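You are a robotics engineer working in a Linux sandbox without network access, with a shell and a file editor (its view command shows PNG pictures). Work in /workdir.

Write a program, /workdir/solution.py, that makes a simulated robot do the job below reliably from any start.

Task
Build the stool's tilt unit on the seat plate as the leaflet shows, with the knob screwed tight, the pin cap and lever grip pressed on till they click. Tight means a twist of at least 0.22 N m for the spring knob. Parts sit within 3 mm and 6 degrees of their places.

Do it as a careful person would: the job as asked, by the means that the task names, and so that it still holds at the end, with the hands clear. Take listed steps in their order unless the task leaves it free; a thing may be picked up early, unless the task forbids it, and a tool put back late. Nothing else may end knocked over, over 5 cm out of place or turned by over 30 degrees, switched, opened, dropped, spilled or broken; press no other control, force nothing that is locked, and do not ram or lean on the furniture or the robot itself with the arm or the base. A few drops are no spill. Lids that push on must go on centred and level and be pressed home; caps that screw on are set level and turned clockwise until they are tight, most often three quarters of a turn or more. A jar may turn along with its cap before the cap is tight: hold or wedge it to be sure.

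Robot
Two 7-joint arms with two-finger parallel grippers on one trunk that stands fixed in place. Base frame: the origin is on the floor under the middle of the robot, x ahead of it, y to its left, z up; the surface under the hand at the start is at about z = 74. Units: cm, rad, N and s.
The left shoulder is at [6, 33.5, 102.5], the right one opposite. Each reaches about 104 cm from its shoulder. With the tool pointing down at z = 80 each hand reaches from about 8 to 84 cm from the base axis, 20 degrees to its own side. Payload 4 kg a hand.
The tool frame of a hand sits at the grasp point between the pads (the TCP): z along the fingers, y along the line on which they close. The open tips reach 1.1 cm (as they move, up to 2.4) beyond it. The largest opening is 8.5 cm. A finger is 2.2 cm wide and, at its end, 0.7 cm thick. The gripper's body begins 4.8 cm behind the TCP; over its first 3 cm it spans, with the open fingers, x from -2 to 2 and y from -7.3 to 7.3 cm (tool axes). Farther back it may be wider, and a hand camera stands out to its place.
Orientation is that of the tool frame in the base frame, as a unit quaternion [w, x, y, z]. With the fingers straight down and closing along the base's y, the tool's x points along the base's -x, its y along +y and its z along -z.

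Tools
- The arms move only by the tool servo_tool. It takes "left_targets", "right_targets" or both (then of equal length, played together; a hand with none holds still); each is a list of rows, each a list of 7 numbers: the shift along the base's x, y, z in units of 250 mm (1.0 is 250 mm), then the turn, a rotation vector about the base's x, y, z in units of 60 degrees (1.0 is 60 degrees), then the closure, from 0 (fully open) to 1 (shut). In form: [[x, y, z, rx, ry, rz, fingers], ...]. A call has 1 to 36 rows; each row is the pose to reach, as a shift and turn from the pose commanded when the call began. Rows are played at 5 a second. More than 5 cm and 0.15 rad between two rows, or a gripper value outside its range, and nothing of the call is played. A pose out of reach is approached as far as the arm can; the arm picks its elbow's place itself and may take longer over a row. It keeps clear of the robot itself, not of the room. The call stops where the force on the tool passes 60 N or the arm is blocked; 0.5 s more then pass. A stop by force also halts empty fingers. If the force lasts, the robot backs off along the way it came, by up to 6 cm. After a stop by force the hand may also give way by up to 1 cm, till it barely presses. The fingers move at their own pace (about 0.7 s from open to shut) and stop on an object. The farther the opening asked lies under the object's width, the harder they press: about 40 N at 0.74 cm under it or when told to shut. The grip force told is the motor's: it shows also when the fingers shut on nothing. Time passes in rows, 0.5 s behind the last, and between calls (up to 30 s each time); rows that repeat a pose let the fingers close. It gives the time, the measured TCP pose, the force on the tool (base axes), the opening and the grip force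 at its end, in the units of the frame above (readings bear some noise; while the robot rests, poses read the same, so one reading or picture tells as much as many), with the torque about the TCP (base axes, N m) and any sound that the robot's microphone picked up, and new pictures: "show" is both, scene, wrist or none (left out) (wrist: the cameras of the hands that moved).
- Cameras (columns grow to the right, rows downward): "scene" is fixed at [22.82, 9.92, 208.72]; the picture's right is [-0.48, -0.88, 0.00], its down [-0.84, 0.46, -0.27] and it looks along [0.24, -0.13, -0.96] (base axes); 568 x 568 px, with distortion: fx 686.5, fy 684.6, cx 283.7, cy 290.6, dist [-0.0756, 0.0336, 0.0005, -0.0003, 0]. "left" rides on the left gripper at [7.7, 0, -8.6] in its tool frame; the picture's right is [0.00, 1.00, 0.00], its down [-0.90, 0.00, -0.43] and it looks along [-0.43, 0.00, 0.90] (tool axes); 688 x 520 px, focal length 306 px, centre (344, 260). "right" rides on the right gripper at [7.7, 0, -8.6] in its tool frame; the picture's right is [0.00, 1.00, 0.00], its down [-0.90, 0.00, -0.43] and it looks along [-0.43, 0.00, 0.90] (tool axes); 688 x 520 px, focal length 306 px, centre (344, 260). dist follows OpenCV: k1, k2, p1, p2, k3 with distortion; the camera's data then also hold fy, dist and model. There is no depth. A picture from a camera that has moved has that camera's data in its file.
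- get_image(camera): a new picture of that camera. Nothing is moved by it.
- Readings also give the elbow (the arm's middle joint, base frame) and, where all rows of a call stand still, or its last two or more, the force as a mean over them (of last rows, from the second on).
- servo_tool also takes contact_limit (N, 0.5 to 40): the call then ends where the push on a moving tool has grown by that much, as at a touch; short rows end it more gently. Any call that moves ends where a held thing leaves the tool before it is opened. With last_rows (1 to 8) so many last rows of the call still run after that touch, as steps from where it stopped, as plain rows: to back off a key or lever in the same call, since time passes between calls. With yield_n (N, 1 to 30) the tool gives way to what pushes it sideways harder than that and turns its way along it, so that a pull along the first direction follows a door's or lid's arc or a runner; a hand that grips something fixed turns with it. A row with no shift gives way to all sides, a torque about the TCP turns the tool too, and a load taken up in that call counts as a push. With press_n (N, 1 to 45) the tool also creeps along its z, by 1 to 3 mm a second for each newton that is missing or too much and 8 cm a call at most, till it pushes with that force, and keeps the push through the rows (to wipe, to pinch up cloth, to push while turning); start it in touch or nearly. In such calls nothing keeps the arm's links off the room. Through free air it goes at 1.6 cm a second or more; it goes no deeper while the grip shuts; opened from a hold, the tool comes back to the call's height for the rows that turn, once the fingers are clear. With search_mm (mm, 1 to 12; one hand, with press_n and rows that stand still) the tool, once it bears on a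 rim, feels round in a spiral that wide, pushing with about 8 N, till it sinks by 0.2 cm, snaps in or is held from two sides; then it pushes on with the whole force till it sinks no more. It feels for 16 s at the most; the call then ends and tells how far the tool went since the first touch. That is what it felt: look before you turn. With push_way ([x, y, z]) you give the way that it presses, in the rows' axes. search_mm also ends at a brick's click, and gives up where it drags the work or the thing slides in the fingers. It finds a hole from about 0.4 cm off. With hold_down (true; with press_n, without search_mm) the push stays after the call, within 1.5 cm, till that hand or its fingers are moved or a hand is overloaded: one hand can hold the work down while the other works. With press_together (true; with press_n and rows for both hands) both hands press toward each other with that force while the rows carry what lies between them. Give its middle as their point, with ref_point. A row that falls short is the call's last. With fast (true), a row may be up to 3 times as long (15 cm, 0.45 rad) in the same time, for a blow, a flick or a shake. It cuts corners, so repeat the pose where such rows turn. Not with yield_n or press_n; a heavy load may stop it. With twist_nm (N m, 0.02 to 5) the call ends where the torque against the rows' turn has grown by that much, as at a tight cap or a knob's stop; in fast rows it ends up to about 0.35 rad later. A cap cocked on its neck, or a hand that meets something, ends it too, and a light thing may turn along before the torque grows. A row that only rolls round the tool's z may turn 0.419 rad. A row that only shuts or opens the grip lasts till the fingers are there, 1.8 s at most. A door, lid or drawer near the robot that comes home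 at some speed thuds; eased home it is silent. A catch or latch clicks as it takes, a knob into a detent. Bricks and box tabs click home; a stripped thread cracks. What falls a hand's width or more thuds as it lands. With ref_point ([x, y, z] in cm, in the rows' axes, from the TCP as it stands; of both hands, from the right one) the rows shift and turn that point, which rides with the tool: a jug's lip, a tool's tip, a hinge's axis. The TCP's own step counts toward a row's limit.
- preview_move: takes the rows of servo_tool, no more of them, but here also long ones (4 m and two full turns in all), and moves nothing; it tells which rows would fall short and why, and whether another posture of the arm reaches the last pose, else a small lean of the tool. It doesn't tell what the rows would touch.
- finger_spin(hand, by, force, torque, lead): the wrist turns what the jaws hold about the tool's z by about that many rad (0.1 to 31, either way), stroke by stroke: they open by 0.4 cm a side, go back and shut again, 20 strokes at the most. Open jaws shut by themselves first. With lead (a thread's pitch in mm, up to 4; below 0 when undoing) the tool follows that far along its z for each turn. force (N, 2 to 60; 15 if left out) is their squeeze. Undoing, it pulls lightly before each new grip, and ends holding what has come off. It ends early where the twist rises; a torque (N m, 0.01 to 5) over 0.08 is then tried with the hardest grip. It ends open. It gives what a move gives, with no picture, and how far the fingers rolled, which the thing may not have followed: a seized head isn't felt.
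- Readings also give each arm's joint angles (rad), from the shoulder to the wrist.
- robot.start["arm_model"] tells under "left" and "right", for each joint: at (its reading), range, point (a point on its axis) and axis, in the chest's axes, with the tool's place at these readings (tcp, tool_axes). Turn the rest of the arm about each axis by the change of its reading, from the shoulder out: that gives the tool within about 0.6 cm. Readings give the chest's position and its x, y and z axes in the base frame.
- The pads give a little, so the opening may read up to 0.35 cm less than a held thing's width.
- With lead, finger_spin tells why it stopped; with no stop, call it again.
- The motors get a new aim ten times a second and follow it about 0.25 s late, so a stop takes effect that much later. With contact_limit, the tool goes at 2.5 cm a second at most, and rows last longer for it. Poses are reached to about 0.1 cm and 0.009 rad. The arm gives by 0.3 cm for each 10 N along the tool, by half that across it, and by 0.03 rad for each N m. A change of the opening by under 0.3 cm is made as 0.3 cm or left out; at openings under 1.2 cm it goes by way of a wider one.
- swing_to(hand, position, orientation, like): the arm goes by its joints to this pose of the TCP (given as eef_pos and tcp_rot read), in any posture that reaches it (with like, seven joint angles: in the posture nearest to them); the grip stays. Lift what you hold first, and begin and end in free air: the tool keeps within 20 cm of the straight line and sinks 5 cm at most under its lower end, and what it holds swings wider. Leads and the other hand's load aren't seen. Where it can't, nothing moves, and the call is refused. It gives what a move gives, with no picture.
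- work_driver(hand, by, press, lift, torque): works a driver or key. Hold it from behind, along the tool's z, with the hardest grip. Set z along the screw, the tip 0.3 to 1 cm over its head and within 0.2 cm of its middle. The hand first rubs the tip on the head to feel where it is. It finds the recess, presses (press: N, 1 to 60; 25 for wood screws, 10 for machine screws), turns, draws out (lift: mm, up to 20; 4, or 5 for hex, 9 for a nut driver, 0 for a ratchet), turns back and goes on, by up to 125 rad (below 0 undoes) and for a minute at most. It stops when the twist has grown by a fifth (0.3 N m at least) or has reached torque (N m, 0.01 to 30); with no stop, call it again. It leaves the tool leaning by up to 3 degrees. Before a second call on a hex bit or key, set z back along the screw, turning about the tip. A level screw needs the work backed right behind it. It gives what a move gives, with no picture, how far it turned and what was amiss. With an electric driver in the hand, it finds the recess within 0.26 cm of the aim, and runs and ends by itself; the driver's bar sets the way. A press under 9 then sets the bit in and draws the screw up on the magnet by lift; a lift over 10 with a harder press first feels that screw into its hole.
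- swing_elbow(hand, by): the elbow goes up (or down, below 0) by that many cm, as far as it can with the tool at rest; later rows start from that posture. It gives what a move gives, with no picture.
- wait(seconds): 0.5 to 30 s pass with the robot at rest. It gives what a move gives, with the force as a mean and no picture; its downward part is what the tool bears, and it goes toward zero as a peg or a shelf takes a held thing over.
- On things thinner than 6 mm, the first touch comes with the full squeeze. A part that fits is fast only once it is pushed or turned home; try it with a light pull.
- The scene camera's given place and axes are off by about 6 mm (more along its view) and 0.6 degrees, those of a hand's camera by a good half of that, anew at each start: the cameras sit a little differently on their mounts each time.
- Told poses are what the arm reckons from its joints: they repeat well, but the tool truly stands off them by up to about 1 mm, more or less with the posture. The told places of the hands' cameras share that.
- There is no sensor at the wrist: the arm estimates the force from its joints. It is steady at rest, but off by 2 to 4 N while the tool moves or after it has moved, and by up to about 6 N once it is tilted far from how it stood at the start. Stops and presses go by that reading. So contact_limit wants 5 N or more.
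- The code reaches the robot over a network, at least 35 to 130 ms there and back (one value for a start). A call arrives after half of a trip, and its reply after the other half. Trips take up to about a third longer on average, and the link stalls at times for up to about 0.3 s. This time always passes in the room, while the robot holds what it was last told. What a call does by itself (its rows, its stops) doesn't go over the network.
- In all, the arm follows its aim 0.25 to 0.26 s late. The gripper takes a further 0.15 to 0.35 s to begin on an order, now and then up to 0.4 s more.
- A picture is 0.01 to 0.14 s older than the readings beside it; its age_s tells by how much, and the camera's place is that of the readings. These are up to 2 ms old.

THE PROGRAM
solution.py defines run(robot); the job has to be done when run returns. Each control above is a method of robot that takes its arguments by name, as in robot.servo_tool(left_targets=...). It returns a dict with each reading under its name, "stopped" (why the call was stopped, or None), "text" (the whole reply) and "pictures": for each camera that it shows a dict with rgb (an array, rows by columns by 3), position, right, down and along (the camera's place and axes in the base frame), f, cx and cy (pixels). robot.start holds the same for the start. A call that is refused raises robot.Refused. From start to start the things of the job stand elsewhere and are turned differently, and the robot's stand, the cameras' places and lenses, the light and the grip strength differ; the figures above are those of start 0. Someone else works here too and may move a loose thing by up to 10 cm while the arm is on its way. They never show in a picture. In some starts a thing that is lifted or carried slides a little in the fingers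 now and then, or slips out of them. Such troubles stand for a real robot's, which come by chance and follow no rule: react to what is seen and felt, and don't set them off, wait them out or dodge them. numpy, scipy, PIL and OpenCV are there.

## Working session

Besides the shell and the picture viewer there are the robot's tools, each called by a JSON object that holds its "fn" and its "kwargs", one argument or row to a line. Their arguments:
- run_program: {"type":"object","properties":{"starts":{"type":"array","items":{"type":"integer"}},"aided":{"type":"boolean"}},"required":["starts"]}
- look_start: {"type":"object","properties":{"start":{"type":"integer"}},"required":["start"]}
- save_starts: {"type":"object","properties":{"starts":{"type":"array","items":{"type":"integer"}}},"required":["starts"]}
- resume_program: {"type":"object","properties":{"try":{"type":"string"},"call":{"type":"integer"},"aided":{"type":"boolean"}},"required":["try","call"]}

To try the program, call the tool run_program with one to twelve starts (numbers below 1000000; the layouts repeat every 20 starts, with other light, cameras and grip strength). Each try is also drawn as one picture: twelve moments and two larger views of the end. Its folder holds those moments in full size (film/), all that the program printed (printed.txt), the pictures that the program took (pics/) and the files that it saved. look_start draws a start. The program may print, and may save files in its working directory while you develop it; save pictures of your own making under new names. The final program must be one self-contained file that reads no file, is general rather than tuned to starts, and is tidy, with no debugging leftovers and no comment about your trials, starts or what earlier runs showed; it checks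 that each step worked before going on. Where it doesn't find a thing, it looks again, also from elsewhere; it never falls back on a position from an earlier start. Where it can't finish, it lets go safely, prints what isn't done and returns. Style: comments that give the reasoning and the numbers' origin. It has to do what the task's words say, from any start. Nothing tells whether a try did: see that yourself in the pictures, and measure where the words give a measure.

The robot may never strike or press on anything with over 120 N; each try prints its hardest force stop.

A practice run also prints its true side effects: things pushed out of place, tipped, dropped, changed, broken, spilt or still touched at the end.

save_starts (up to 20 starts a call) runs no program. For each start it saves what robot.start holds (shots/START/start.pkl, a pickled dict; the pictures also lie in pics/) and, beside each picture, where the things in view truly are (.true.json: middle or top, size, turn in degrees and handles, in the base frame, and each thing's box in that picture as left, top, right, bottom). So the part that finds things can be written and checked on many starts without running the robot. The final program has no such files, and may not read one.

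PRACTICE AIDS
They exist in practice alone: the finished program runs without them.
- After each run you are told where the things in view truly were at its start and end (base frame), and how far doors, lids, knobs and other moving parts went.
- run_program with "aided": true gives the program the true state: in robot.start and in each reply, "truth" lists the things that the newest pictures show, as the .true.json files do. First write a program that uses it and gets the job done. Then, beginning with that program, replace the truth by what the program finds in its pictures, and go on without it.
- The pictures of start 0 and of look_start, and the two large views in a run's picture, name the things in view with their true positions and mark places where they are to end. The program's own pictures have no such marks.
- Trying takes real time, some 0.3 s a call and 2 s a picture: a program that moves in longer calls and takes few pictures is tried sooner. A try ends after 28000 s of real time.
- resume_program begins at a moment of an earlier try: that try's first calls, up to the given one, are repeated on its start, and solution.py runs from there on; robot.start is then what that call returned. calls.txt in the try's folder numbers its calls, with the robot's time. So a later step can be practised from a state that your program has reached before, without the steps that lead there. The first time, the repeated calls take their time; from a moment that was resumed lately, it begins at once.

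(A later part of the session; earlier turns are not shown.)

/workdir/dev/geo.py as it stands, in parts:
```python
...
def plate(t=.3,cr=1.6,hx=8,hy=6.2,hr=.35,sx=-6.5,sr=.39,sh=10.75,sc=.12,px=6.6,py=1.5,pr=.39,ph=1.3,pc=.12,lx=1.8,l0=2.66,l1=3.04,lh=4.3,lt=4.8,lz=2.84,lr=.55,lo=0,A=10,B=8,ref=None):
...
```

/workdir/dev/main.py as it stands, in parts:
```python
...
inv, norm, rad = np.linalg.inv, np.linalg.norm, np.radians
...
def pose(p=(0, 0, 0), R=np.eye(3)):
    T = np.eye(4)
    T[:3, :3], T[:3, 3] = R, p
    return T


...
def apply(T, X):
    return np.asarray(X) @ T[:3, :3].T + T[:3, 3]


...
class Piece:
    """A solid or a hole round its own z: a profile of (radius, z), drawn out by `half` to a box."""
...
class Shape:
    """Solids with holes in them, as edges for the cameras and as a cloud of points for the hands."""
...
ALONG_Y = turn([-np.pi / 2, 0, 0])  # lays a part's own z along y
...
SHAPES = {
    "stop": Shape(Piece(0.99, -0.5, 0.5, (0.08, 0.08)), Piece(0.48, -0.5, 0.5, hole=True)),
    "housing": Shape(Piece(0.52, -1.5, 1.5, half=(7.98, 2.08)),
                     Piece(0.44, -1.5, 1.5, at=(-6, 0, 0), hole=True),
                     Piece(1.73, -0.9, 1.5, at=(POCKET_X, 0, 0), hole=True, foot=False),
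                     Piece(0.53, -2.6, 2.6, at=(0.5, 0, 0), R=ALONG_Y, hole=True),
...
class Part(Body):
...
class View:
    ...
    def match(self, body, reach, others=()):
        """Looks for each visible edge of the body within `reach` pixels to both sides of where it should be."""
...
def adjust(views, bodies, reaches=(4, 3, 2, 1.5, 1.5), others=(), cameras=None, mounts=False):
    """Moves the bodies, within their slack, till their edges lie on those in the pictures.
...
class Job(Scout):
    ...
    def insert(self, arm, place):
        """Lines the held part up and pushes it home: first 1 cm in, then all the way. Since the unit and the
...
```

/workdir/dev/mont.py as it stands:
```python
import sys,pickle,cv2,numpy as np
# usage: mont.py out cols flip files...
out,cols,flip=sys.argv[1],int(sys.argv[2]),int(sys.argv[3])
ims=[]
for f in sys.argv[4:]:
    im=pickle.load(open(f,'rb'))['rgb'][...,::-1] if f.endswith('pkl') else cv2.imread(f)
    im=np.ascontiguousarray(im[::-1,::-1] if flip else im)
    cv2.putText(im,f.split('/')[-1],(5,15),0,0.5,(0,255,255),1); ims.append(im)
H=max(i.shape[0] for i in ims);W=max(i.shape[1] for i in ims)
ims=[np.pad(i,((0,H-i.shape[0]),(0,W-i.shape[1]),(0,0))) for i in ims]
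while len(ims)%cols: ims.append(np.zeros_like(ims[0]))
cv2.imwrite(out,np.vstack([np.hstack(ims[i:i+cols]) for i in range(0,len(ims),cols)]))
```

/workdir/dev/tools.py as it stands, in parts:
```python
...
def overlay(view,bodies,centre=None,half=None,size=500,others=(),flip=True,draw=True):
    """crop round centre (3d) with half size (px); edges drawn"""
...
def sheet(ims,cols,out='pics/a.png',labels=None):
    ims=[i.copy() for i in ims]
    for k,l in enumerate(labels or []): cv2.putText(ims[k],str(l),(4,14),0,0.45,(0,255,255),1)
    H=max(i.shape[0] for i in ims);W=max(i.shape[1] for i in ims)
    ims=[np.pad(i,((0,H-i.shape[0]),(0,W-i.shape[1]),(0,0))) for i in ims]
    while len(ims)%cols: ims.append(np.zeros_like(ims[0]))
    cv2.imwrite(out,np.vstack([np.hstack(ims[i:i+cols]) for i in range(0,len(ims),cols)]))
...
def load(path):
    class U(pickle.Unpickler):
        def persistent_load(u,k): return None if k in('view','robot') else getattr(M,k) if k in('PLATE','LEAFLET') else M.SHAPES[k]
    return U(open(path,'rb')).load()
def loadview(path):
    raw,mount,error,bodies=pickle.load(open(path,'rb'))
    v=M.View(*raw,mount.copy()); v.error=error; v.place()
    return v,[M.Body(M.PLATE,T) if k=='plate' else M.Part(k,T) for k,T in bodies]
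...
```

View /workdir/runs/027_start43/film.png

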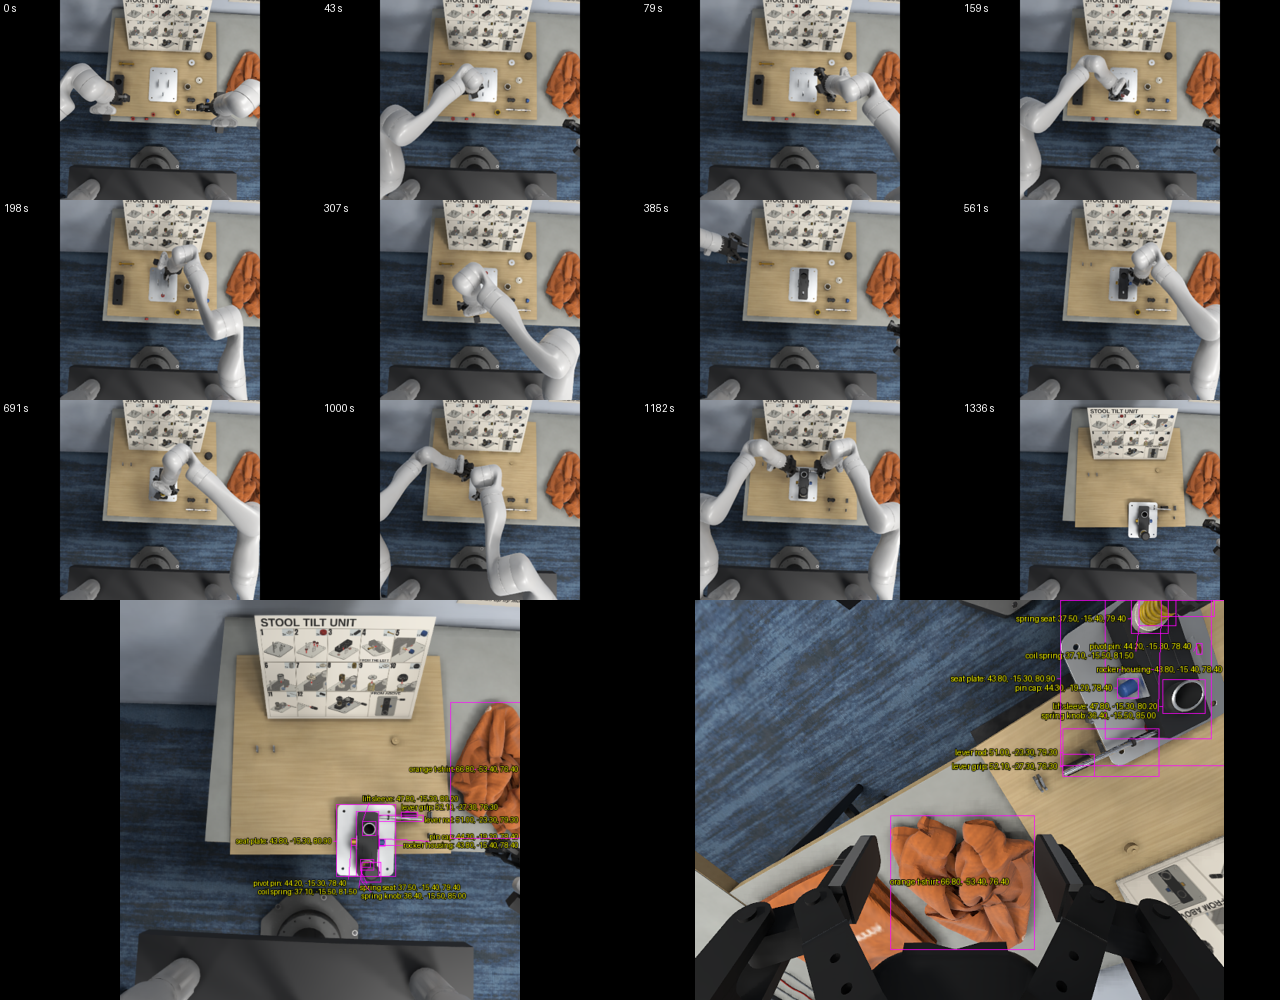

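```bash
cd /workdir && cat > dev/n.sh <<'E'
#!/bin/bash
grep -vE "\] (${X:-held}) " $1/notes.txt | awk -F'[[ ]' -v a=$2 -v b=$3 '$2>=a && $2<=b' | sed -E 's/stopped in row ([0-9]+) \(.*/STOP\1/; s/ [0-9]+s\]/]/' | cut -c1-${W:-170}
E
bash dev/n.sh runs/027_start51 356 450; python dev/mont.py pics/a.png 4 0 runs/027_start43/o{449,451,454,457}_sight.jpg $(ls runs/027_start51/o{37,38,39,40,41,42}*_{sight,placed}.jpg 2>/dev/null | sort | tail -8)
```

```text
[357] == STEP 11 lever rod 
[357] plan rod right 0.81 [-1.88  0.    1.67] [-0.98  0.    0.17] True 
[362] hover rod [-0.   -0.07  0.  ] 0.63 <o362>
[365] grip 0.76 0.78 39.6 [-0.1 -0.7  2. ] 
[368] carried [-0.03 -0.02 -0.  ] 0.17 [ 0.05  1.12 -0.43  0.87  0.28  1.03 -1.9 ] 
[372] back [-0.01  0.06  0.02] [-0.8  1.1 -0.7] 
[373] unit 0.78 1 [0.1  0.06] 0.04 
[373] sight rod in hand [-0.03 -0.03 -0.02] [-0.08 -0.21 -0.32] 0.5 short 6.76 <o373>
[375] unit 0.86 1 [0.07 0.07] -0.06 
[375] sight rod in hand [0.18 0.02 1.17] [-0.06 11.46 -0.08] 0.65 short 4.78 <o375>
[377] in 3.2 [ 0.2 -1.4  0.7] None 0.76 [] 
[378] unit 0.84 1 [0.09 0.04] -0.23 
[378] sight rod in hand [-0.02 -0.03 -0.01] [ 0.06 -0.08  0.24] 0.51 short 2.97 <o378>
[380] in 0 [-0.4 -3.4  4. ] None 0.76 [] 
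[381] unit 0.78 1 [0.08 0.05] -0.15 
[381] sight rod in hand [ 0.02 -0.    0.02] [-0.07  0.26 -0.16] 0.51 short -0.21 <o381>
[384] unit 0.75 1 [0.06 0.03] -0.19 
[384] placed rod [ 0.04  0.38 -0.45] 2.11 0.27 <o384>
[396] unit 0.7 1 [0.1  0.02] 0.16 
[396] placed rod [-0.07  0.04  0.02] 3.39 0.41 <o396>
[398] == STEP 12 lever grip 
[398] plan grip right 1.14 [0.63 0.   2.08] [-0.98  0.    0.17] True 
[403] hover grip [0.08 0.01 0.06] 0.8 <o403>
[406] grip 1.76 1.76 36.9 [-0.9  0.1  0.9] 
[408] carried [-0.05  0.02  0.04] 0.2 [-0.01  1.11 -0.46  0.89  0.28  1.03 -1.84] 
[412] back [0.04 0.09 0.02] [ 0.4  0.8 -0.6] 
[413] unit 0.62 3 [0.09 0.12] 0.03 
[413] sight grip in hand [0.04 0.02 0.03] [-0.   -0.17 -0.04] 0.88 short 4.73 <o413>
[415] unit 0.69 1 [0.06 0.06] -0.2 
[415] sight grip in hand [ 0.    0.01 -0.  ] [ 0.02 -0.02  0.08] 0.86 short 2.63 <o415>
[417] in 0 [ 0.7 -0.5  1. ] None 1.76 [] 
[418] unit 0.68 1 [0.06 0.03] -0.26 
[418] sight grip in hand [ 0. -0. -0.] [ 0.   -0.01 -0.02] 0.85 short -0.27 <o418>
[421] unit 0.7 1 [0.06 0.06] -0.16 
[421] placed grip [ 0.05  0.12 -0.35] 0.68 0.46 <o421>
[426] back [-0.01 -0.06  0.03] [-1.4 -2.7  2. ] 
[427] squeeze 10 [-0.01 -1.51 -0.01] [0.08 1.87 0.1 ] [-2.   7.7  0.1] [-0.8 -5.4  2.9] [] None 
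[428] squeeze 2 [-0.02  0.01 -0.03] [-0.1  -0.18 -0.09] [ 0.1  2.9 -0.6] [-0.4 -1.   3.6] [] None 
[432] TROUBLE the grip did not click [[], []] 
[437] unit 0.73 3 [ 0.01 -0.74] -4.19 
[449] search grip 0.63 [ 0.27 -0.5  -0.93] [-0.03  0.89  0.46] 
[449] plan grip right 1.54 [-1.4   0.    2.28] [-0.98  0.    0.17] True 
```

View /workdir/pics/a.png

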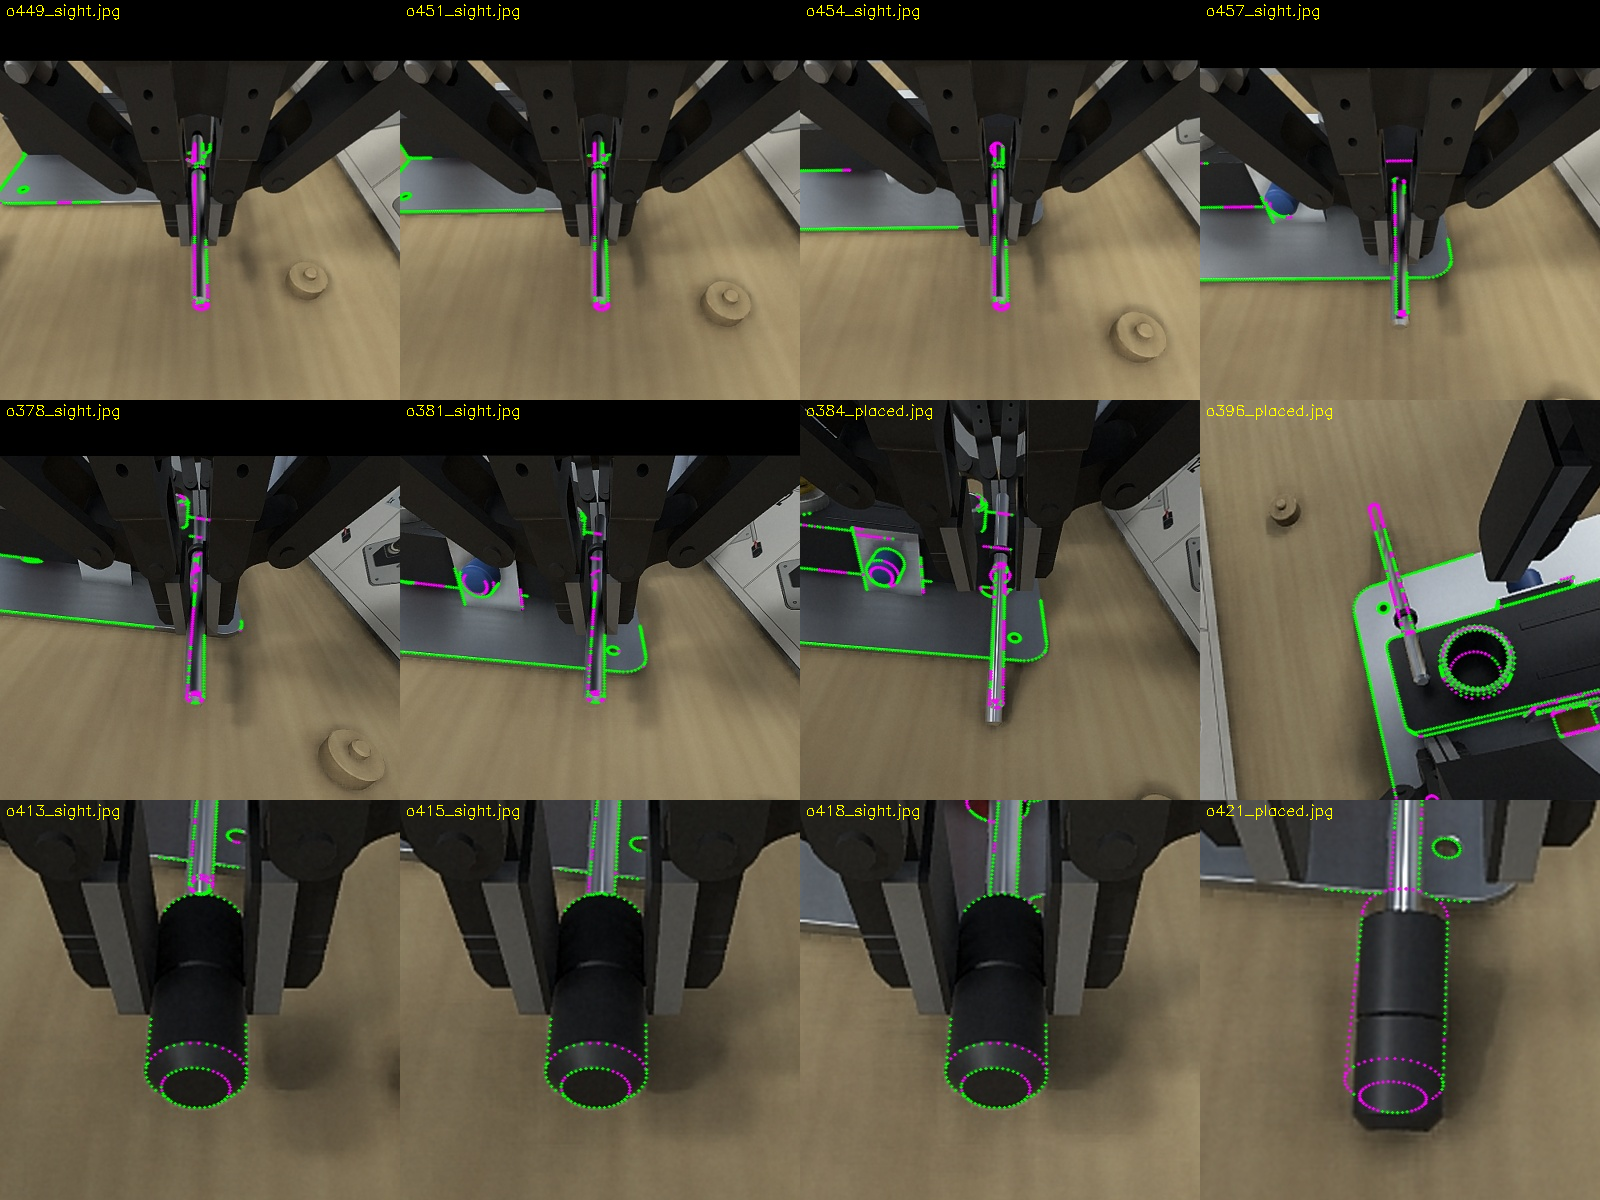

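```bash
cd /workdir && X="unit" W=130 bash dev/n.sh runs/027_start53 368 470 | grep -vE "carried|back|plan"; X="unit" W=130 bash dev/n.sh runs/027_start58 358 385 | grep -vE "carried|back|plan"; X="unit|held" W=130 bash dev/n.sh runs/027_start58 386 535 | grep -vE "carried|back|plan|sight rod.*short [34]"
python - <<'E'
import sys,glob; sys.path.insert(0,'dev')
from tools import *
ims=[]
for f in ['027_start43/v451','027_start51/v375','027_start53/v381','027_start58/v%s'%sorted(glob.glob('runs/027_start58/o37*_sight.jpg'))[0][-13:-10],'027_start44/v%s'%[l for l in open('runs/027_start44/notes.txt') if 'sight rod' in l][1].split('<o')[1][:3]]:
    v,b=loadview('runs/'+f+'.pkl')
    im=overlay(v,b,half=150,size=1000,draw=False)[:,350:650]
    ims.append(im)
sheet(ims,5)
E
```

```text
[370] hover rod [-0.01 -0.13 -0.01] 0.61 <o370>
[373] grip 0.75 0.78 40.8 [ 0.9 -0.3  0.5] 
[381] held -0.07 0.29 0.41 [-0.08  0.   -0.02] 1.06 
[381] sight rod in hand [-0.07  0.01 -0.11] [0.11 0.35 0.6 ] 0.29 short 6.93 <o381>
[382] TROUBLE the rod can't be made out between the fingers [[], []] 
[389] put [ 0.01 -0.   -0.04] [-1.6  1.4  2.7] 
[407] search rod 0.73 [0.11 0.08 0.11] [-0.01  1.    0.  ] 
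[411] hover rod [-0.09 -0.19 -0.01] 0.54 <o411>
[414] grip 0.75 0.78 41.2 [ 0.8 -0.6 -0.1] 
[422] held 0.04 0.34 0.42 [-0.59 -0.   -0.33] 23.97 
[422] sight rod in hand [ 0.01 -0.01  0.02] [-0.08  0.93 -0.35] 0.34 short 6.94 <o422>
[424] held 0.04 0.43 0.47 [1.65 0.11 0.88] -0.94 
[424] sight rod in hand [ 0.02 -0.03  0.03] [0.02 0.41 0.12] 0.43 short 4.76 <o424>
[426] in 3.2 [ 1.5 -0.3  0.7] None 0.75 [] 
[427] held -0.01 0.41 0.45 [-0.01 -0.02 -0.01] -0.13 
[427] sight rod in hand [-0.01 -0.01 -0.01] [ 0.02 -0.14  0.12] 0.41 short 2.86 <o427>
[429] in 0 [ 1.2 -6.9  0.2] None 0.75 [] 
[430] held -0.01 0.46 0.47 [-0.02 -0.01 -0.01] -0.27 
[430] sight rod in hand [-0.01 -0.01 -0.01] [ 0.04 -0.18  0.22] 0.46 short 0.47 <o430>
[432] held 0.01 0.47 0.5 [-1.74  0.   -0.93] -20.79 
[432] sight rod in hand [ 0.01 -0.    0.  ] [0.01 0.11 0.04] 0.47 short 1.04 <o432>
[434] in 0 [ 0.8 -0.7 -1. ] STOP6
[435] held -0.0 0.5 0.5 [-0.    0.01 -0.01] -0.11 
[435] sight rod in hand [-0.    0.01 -0.  ] [-0.   -0.14 -0.01] 0.5 short 0.48 <o435>
[437] held -0.02 0.5 0.52 [-1.29  0.01 -0.7 ] -17.71 
[437] sight rod in hand [-0.01  0.   -0.02] [-0.02 -0.2  -0.09] 0.5 short 1.06 <o437>
[439] in 0 [ 1.3 -1.2 -1.2] STOP5
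[440] held 0.04 0.47 0.48 [ 0.06 -0.01 -0.03] 0.82 
[440] sight rod in hand [ 0.05 -0.01  0.02] [0.02 0.63 0.12] 0.47 short 0.5 <o440>
[442] held 0.0 0.48 0.48 [ 0.01  0.   -0.  ] 0.08 
[442] sight rod in hand [0. 0. 0.] [-0.01  0.03 -0.02] 0.48 short 1.08 <o442>
[444] in 0 [ 0.9 -5.9  0.6] None 0.75 [] 
[445] held 0.02 0.46 0.46 [ 0.02  0.01 -0.09] 0.5 
[445] sight rod in hand [0.01 0.   0.01] [-0.01  0.16 -0.01] 0.46 short 0.48 <o445>
[447] held 0.0 0.42 0.41 [-0.01 -0.02 -0.01] -0.04 
[447] sight rod in hand [ 0.   -0.01 -0.  ] [0.04 0.01 0.23] 0.42 short 0.54 <o447>
[449] in 0 [ 0.6 -8.4  1.8] None 0.75 [] 
[450] held 0.01 0.47 0.47 [-0.    0.01 -0.01] -0.04 
[450] sight rod in hand [0.01 0.01 0.  ] [-0.01  0.05 -0.06] 0.47 short 0.54 <o450>
[452] held -0.0 0.47 0.47 [-0.    0.01 -0.01] -0.03 
[452] sight rod in hand [ 0.  0. -0.] [-0.01 -0.01 -0.06] 0.47 short 0.53 <o452>
[454] in 0 [  0.9 -10.6   7.8] None 0.75 [] 
[455] held -0.01 0.47 0.49 [ 0.01 -0.01 -0.09] 0.34 
[455] sight rod in hand [-0.01 -0.   -0.01] [-0.01 -0.12 -0.04] 0.47 short 0.59 <o455>
[457] held 0.01 0.46 0.45 [ 0.01  0.   -0.01] 0.1 
[457] sight rod in hand [0.01 0.   0.01] [0.   0.07 0.03] 0.46 short 0.62 <o457>
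[459] in 0 [ 1.4  0.  -0.6] STOP4
[460] held -0.01 0.49 0.49 [-0.02 -0.01 -0.09] 0.12 
[460] sight rod in hand [-0.01 -0.01 -0.01] [ 0.01 -0.14  0.06] 0.49 short 0.61 <o460>
[461] TROUBLE the rod does not go in [[], []] 
[468] put [-0.02  0.05  0.02] [-0.8  0.4  2.3] 
[360] grip 0.76 0.78 37.7 [-0.7  0.3  0.8] 
[368] held -0.13 0.36 0.39 [-0.49 -0.02 -0.31] 0.69 
[368] sight rod in hand [-0.05 -0.01 -0.15] [-0.01  0.84 -0.03] 0.36 short 6.79 <o368>
[370] held -0.0 0.37 0.45 [0.29 0.04 0.22] 5.8 
[370] sight rod in hand [ 0.   -0.06 -0.01] [0.07 0.12 0.4 ] 0.37 short 4.84 <o370>
[372] in 3.2 [-0.3 -0.9 -1.1] STOP7
[373] held 0.02 0.37 0.36 [ 0.03 -0.04  0.01] -0.03 
[373] sight rod in hand [ 0.02 -0.02  0.01] [0.03 0.02 0.18] 0.37 short 4.3 <o373>
[375] held 0.01 0.38 0.38 [-0.72  0.06 -0.58] -19.75 
[375] sight rod in hand [ 0.   -0.01  0.01] [-0.01  0.   -0.03] 0.38 short 5.07 <o375>
[377] in 3.2 [-1.4  0.1  0.6] STOP5
[378] held 0.02 0.35 0.35 [ 0.06 -0.01  0.03] -0.27 
[378] sight rod in hand [ 0.01 -0.01  0.02] [-0.02  0.1  -0.05] 0.35 short 4.45 <o378>
[380] held 0.05 0.34 0.48 [ 0.63 -0.03  0.47] 11.98 
[380] sight rod in hand [ 0.05 -0.01  0.07] [ 0.03 -0.1   0.14] 0.34 short 5.15 <o380>
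[382] in 3.2 [-1.1 -0.1  0.8] STOP5
[383] held 0.04 0.38 0.39 [ 0.04  0.02 -0.01] 0.77 
[383] sight rod in hand [0.04 0.02 0.02] [-0.04  0.51 -0.13] 0.38 short 4.57 <o383>
[385] held 0.0 0.39 0.47 [ 0.61 -0.03  0.42] 12.91 
[385] sight rod in hand [-0.  0.  0.] [0.   0.19 0.02] 0.39 short 5.17 <o385>
[387] in 3.2 [-1.  -0.6 -0.4] STOP5
[390] sight rod in hand [ 0.   -0.05  0.  ] [ 0.11 -0.03  0.56] 0.41 short 5.09 <o390>
[392] in 3.2 [ 0.6 -0.3 -1. ] None 0.76 [] 
[393] sight rod in hand [-0.04 -0.04 -0.01] [0.13 0.83 0.67] 0.47 short 2.81 <o393>
[395] in 0 [-1.  -0.7 -2.5] STOP8
[396] sight rod in hand [ 0.01 -0.03  0.01] [0.05 0.6  0.29] 0.49 short 1.02 <o396>
[398] sight rod in hand [ 0.01 -0.01  0.02] [0.03 0.62 0.19] 0.48 short 1.59 <o398>
[400] in 0 [-1.4  1.   0.3] STOP4
[401] sight rod in hand [-0.01 -0.01 -0.01] [0.02 0.17 0.07] 0.48 short 1.51 <o401>
[403] sight rod in hand [ 0.03 -0.02  0.05] [0.05 0.75 0.27] 0.45 short 2.04 <o403>
[405] in 0 [ 1.8 -3.4 -2.7] None 0.8 [] 
[406] sight rod in hand [-0.01  0.01 -0.  ] [-0.06  0.78 -0.14] 0.42 short 0.39 <o406>
[407] TROUBLE the rod does not go in [[], []] 
[414] put [ 0.07 -0.01  0.56] [-1.5  1.1  0.7] 
[432] search rod 0.67 [-0.28  0.03 -0.48] [0.01 1.   0.  ] 
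[436] hover rod [-0.06 -0.06 -0.  ] 0.47 <o436>
[439] grip 0.76 0.78 37.5 [-1.3  1.   2.4] 
[447] sight rod in hand [0.02 0.07 0.04] [0.01 0.76 0.02] 0.52 short 6.94 <o447>
[451] in 3.2 [ 0.  -0.8 -0.4] None 0.76 [] 
[452] sight rod in hand [0.01 0.   0.02] [0.02 0.53 0.11] 0.55 short 2.87 <o452>
[454] in 0 [-2.9 -6.5  1.5] None 0.76 [] 
[455] sight rod in hand [0.05 0.01 0.02] [-0.03  0.08 -0.15] 0.55 short 0.17 <o455>
[458] placed rod [ 0.05  0.16 -0.2 ] 1.59 0.2 <o458>
[470] placed rod [-0.05  0.03  0.3 ] 1.14 0.34 <o470>
[470] TROUBLE the rod does not sit in its place [[], []] 
[489] search rod 0.39 [ 0.01 -0.01  0.12] [-0.05  1.   -0.01] 
[508] search rod 0.57 [ 0.21  0.15 -0.19] [-0.03  1.   -0.01] 
[519] search rod 0.51 [ 0.05  0.1  -0.01] [-0.03  1.   -0.  ] 
[523] placed rod [ 0.06 -0.04  0.03] 1.04 0.65 <o523>
[523] == STEP 12 lever grip 
[528] hover grip [ 0.1  -0.04  0.04] 0.74 <o528>
[531] grip 1.76 1.76 36.4 [-0.9  1.   0.8] 
```

View /workdir/pics/a.png

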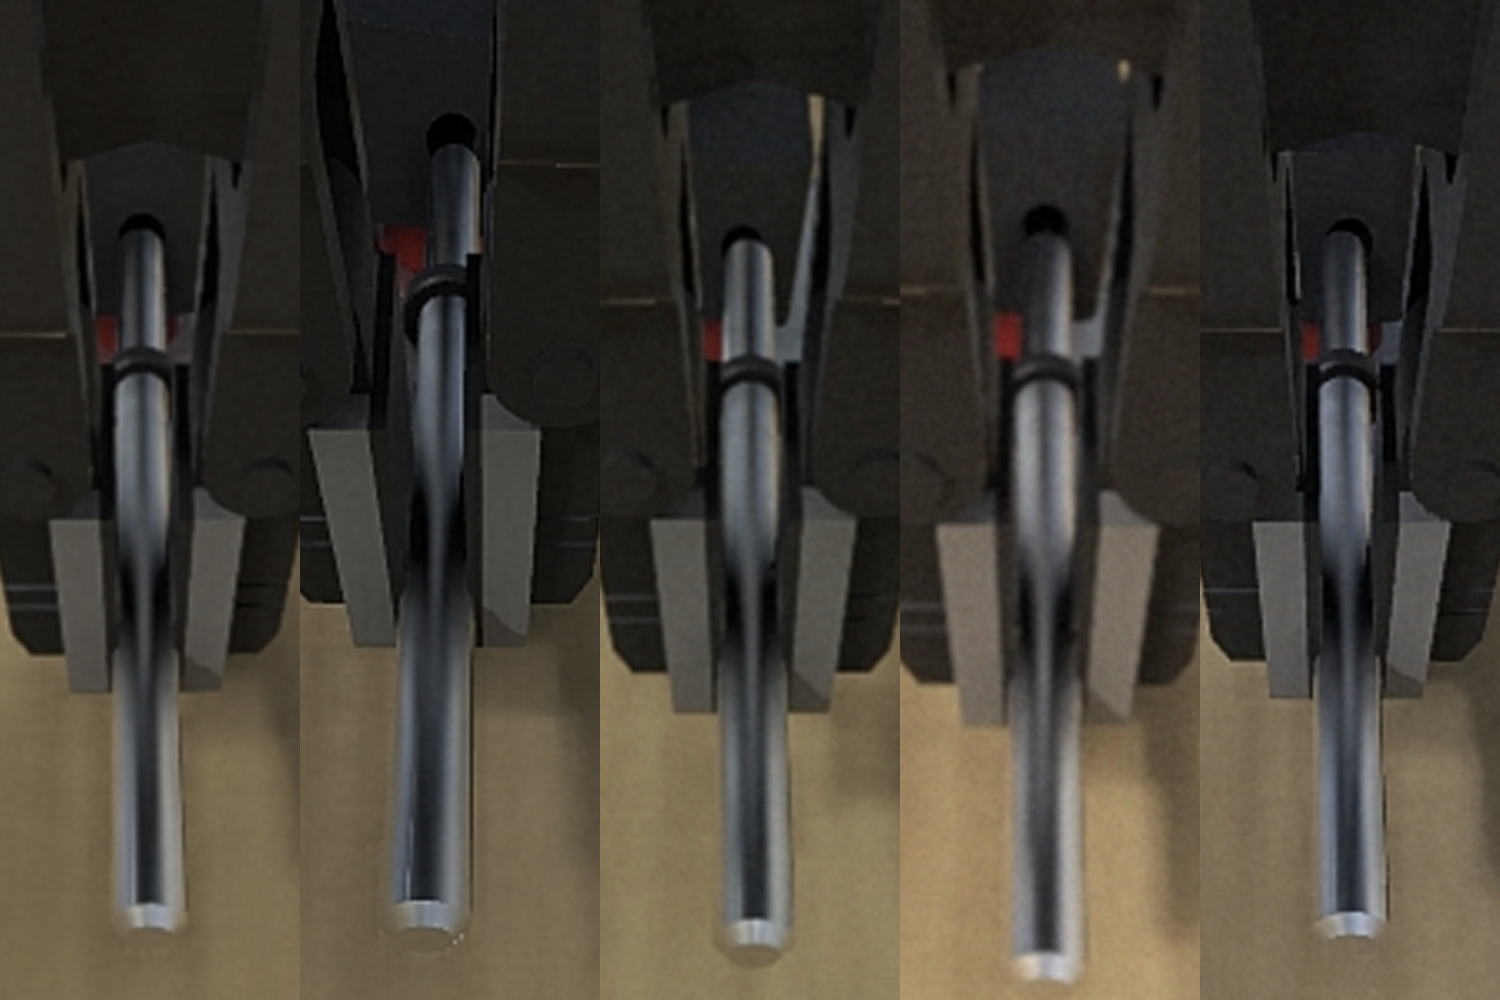

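```bash
cd /workdir && cat > t18.py <<'E'
import sys,glob; sys.path.insert(0,'dev')
from tools import *
from main import *
def calls(d,pat): return [l.split('<o')[1][:3] for l in open(d+'/notes.txt') if pat in l and '<o' in l]
if __name__=='__main__':
  ims=[]
  for st in (43,53,58,44):
    d=f'runs/027_start{st}'
    v,b=loadview(f'{d}/v{calls(d,"hover rod")[0]}.pkl')
    job=load(glob.glob(d+'/state*_step0.pkl')[0])
    T=b[0].T; print(st,apply(inv(job.plate.home),T[:3,3]),T[:3,2], apply(inv(job.plate.home),[p for p in job.bench.loose if p.kind=='rod'][0].T[:3,3]))
    row=[]
    for z in (-7,2.6,7):
        c=apply(T,[0,0,z]); im=overlay(v,b,centre=c,half=22,size=260,draw=False); im2=overlay(v,b,centre=c,half=22,size=260)
        row+=[im,im2]
    ims+=row
  sheet(ims,6)
E
python t18.py; grep -h "found rod" runs/027*/notes.txt | cut -c1-80;  grep -h "hover rod" runs/02[67]*/notes.txt | cut -c1-80
```

```text
43 [-13.99  -20.185   1.987] [-0.009  1.     0.004] [-14.008 -20.035   2.02 ]
53 [-14.013 -20.159   2.   ] [-0.005  1.     0.004] [-14.005 -20.026   2.015]
58 [-13.989 -20.177   2.024] [-0.007  1.     0.004] [-14.01 -20.01   2.03]
44 [-14.037 -20.078   2.045] [-0.011  1.     0.003] [-13.991 -20.033   2.055]
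[43 247s] found rod [-14.01 -20.03   2.02] [-0.  1.  0.] 0.72 
[43 196s] found rod [-13.99 -20.03   2.05] [-0.  1.  0.] 0.78 
[43 247s] found rod [-14.01 -20.03   2.02] [-0.  1. -0.] 0.73 
[43 220s] found rod [-13.99 -20.02   2.04] [-0.  1.  0.] 0.77 
[43 215s] found rod [-14.02 -20.02   1.99] [0. 1. 0.] 0.72 
[43 241s] found rod [-14.01 -20.03   2.02] [-0.  1.  0.] 0.74 
[43 209s] found rod [-13.99 -20.02   2.05] [-0.  1. -0.] 0.78 
[43 247s] found rod [-14.   -20.03   2.01] [-0.  1.  0.] 0.77 
[43 241s] found rod [-14.01 -20.03   2.02] [0. 1. 0.] 0.68 
[43 245s] found rod [-14.01 -20.03   2.03] [-0.  1. -0.] 0.73 
[43 258s] found rod [-14.   -20.03   2.02] [-0.  1. -0.] 0.75 
[43 255s] found rod [-14.01 -20.01   2.03] [0. 1. 0.] 0.73 
[452 2349s] hover rod [ 0.05 -0.02 -0.  ] 0.64 <o452>
[385 2104s] hover rod [-0.03 -0.07 -0.02] 0.58 <o385>
[494 2481s] hover rod [ 0.    0.1  -0.04] 0.68 <o494>
[438 2160s] hover rod [ 0.02 -0.15 -0.03] 0.7 <o438>
[337 1915s] hover rod [-0.05 -0.05 -0.01] 0.71 <o337>
[403 2155s] hover rod [ 0.03  0.04 -0.01] 0.67 <o403>
[415 2040s] hover rod [-0.   -0.07 -0.01] 0.61 <o415>
[375 2066s] hover rod [ 0.    0.07 -0.04] 0.51 <o375>
[425 2118s] hover rod [ 0.02 -0.18 -0.  ] 0.6 <o425>
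[362 2012s] hover rod [-0.   -0.07  0.  ] 0.63 <o362>
[370 1946s] hover rod [-0.01 -0.13 -0.01] 0.61 <o370>
[411 2056s] hover rod [-0.09 -0.19 -0.01] 0.54 <o411>
[490 2370s] hover rod [-0.05  0.2  -0.03] 0.5 <o490>
[340 1853s] hover rod [ 0.01 -0.06 -0.02] 0.61 <o340>
[358 1939s] hover rod [ 0.05  0.03 -0.04] 0.62 <o358>
[466 2294s] hover rod [ 0.01  0.01 -0.01] 0.65 <o466>
[357 1999s] hover rod [ 0.02 -0.17 -0.01] 0.53 <o357>
[436 2280s] hover rod [-0.06 -0.06 -0.  ] 0.47 <o436>
```

View /workdir/pics/a.png

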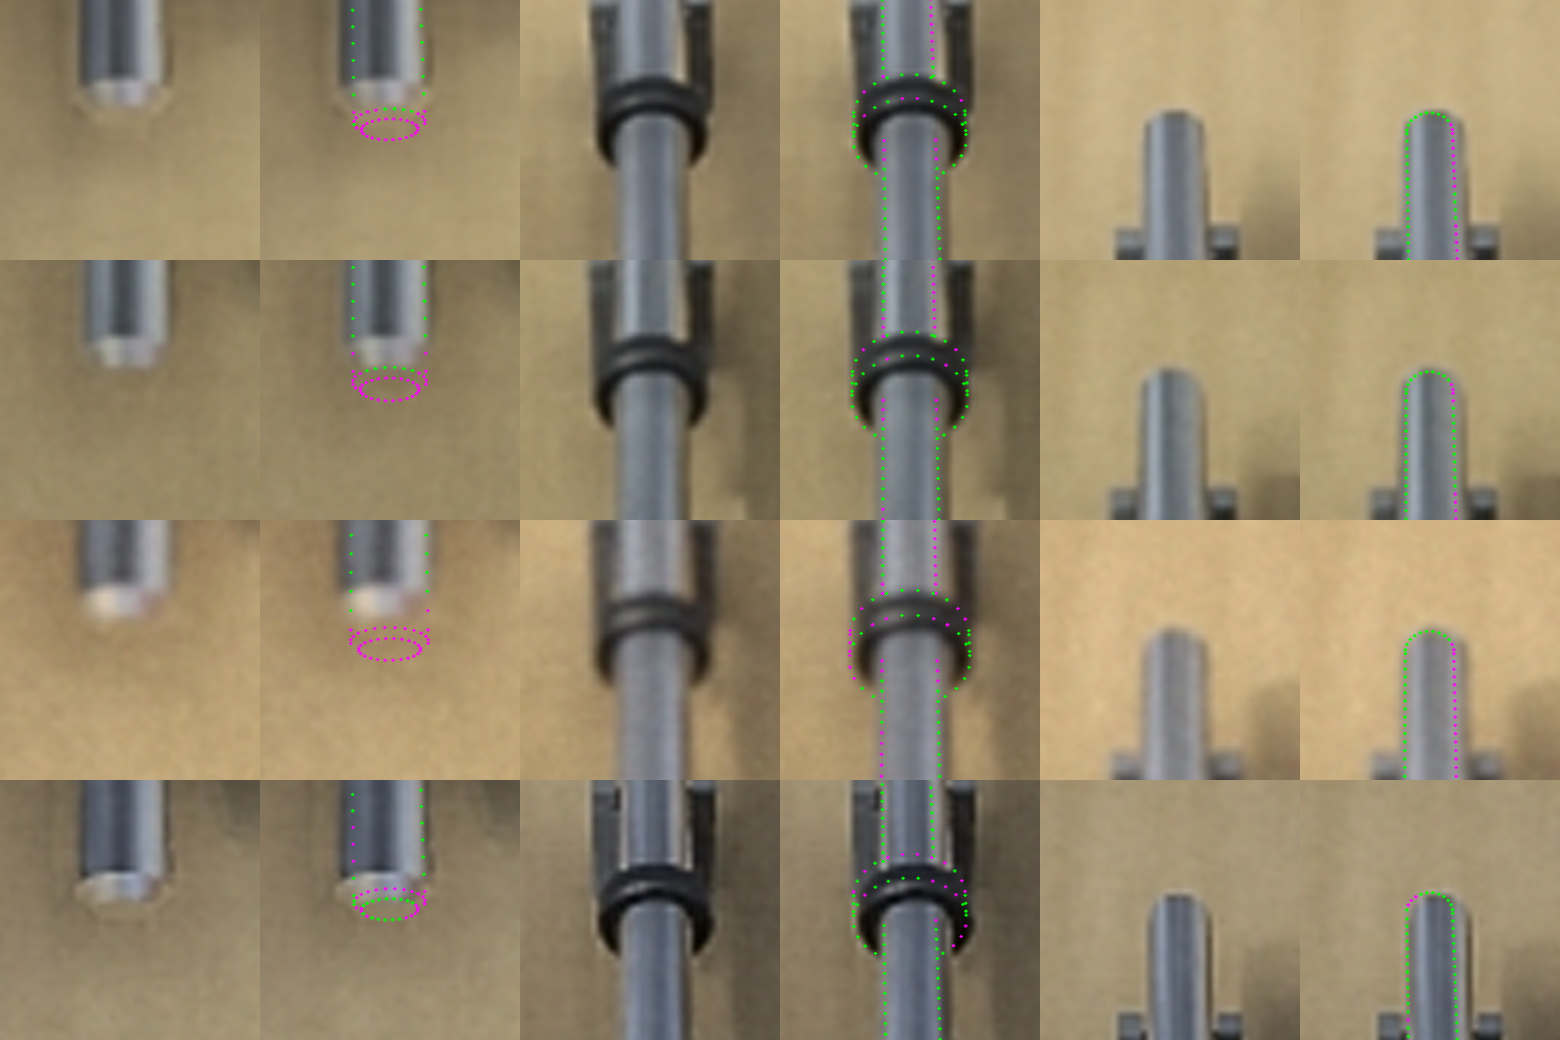

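```bash
cd /workdir && grep -hE "found (pin|cap|grip|disc)" runs/027_start4[3467]/notes.txt | cut -d' ' -f3-20 | sort | cut -c1-60; cat > t19.py <<'E'
import sys,glob; sys.path.insert(0,'dev')
from tools import *
import main as M
from main import *
from t18 import calls
data=[]
for d in sorted(glob.glob('runs/027_start*')):
    v,b=loadview(f'{d}/v{calls(d,"hover rod")[0]}.pkl')
    job=load(glob.glob(d+'/state*_step0.pkl')[0])
    T=job.plate.home@pose([-14,-20,1.95],ALONG_Y)
    data.append((v,T))
def shape(p):
    r,c0,c1,z0,z1,R,bv,e0,e1=p
    return Shape(Piece(r,e0,z0,(c0,0)),Piece(R,z0,z1,(bv,bv)),Piece(r,z1,e1,(0,c1)))
def ev(p,show=False):
    M.SHAPES['rod']=shape(p); tot=np.zeros(4); offs=[]
    for v,T in data:
        q=Part('rod',T,(0.3,0.3,0.001,0.001,0.001,0.02)); adjust([v],[q],(3,2,1.5))
        m=v.match(q,2); z=apply(inv(q.T),m['X'])[:,2]; g=m['clear']*np.exp(-(m['miss']/1.1)**2)
        for k,s in enumerate([z<p[7]+p[1]+0.02,(z>p[3]-0.02)&(z<p[4]+0.02),z>p[8]-p[2]-0.02]): tot[k]+=(g*m['share'])[s].sum()/m['share'][s].sum()
        tot[3]+=(g*m['share']).sum()/m['share'].sum(); offs.append(q.T[:3,3]-T[:3,3])
    tot/=len(data)
    if show: print(np.round(p,2),tot.round(2),np.mean(offs,0).round(2),np.std(offs,0).round(2))
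    return tot.sum()-3*abs(np.mean(offs,0)[1])
p=np.array([0.37,0.2,0.1,2.42,2.8,0.6,0.08,-7,7]); best=ev(p,True)
for st in (0.06,0.03,0.03):
    for k in range(len(p)):
        for s in (1,-1):
            while True:
                q=p.copy(); q[k]+=s*st*(0.5 if k in(0,5) else 1)
                if q[6]<0.01 or q[1]<0.01 or q[2]<0.01 or 2*q[6]>q[4]-q[3]-0.01: break
                e=ev(q)
                if e>best: best,p=e,q
                else: break
    ev(p,True)
ims=[]
for v,T in data[:4]:
    q=Part('rod',T,(0.3,0.3,0.001,0.001,0.001,0.02)); adjust([v],[q],(3,2,1.5))
    ims+=[overlay(v,[q],centre=apply(q.T,[0,0,z]),half=18,size=230) for z in(-7,2.6,7)]
sheet(ims,6)
E
timeout 550 python t19.py
```

```text
found cap [ -8.6  -25.25   1.94] [ 0.01  1.   -0.  ]
found cap [ -8.6  -25.26   1.94] [ 0.01  1.   -0.  ]
found cap [ -8.61 -25.24   1.96] [ 0.01  1.   -0.  ] 0.63
found cap [ -8.61 -25.24   1.99] [-0.  1.  0.] 0.63 
found disc [ 13.52 -16.03   1.21] [ 0. -0.  1.] 0.76 
found disc [ 13.53 -16.03   1.19] [ 0. -0.  1.] 0.79 
found disc [ 13.53 -16.03   1.21] [ 0. -0.  1.] 0.77 
found disc [ 13.54 -16.03   1.17] [0. 0. 1.] 0.75 
found grip [ -8.6  -15.89   1.91] [-0.01  1.    0.  ]
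found grip [ -8.6  -15.89   1.92] [-0.  1. -0.] 0.76 
found grip [ -8.6  -15.9    1.95] [-0.  1.  0.] 0.7 
found grip [ -8.61 -15.89   1.93] [-0.  1. -0.] 0.81 
found pin [10.98 21.42  1.96] [-0.01  1.    0.01] 0.68 
found pin [10.98 21.42  1.98] [-0.  1.  0.] 0.73 
found pin [10.99 21.44  1.99] [ 0.01  1.   -0.  ] 0.73 
found pin [11.   21.42  1.96] [ 0.01  1.   -0.01] 0.65 
[ 0.37  0.2   0.1   2.42  2.8   0.6   0.08 -7.    7.  ] [0.3  0.69 0.76 0.64] [ 0.01 -0.01 -0.  ] [0.01 0.05 0.  ]
[ 0.31  0.32  0.04  2.48  2.8   0.6   0.08 -7.    7.  ] [0.52 0.66 0.79 0.71] [ 0. -0. -0.] [0.01 0.06 0.  ]
[ 0.29  0.35  0.04  2.48  2.8   0.6   0.08 -7.    7.  ] [0.59 0.65 0.8  0.7 ] [ 0. -0.  0.] [0.01 0.06 0.  ]
[ 0.31  0.35  0.07  2.45  2.8   0.6   0.08 -7.    7.  ] [0.59 0.67 0.81 0.71] [0. 0. 0.] [0.01 0.06 0.  ]
```

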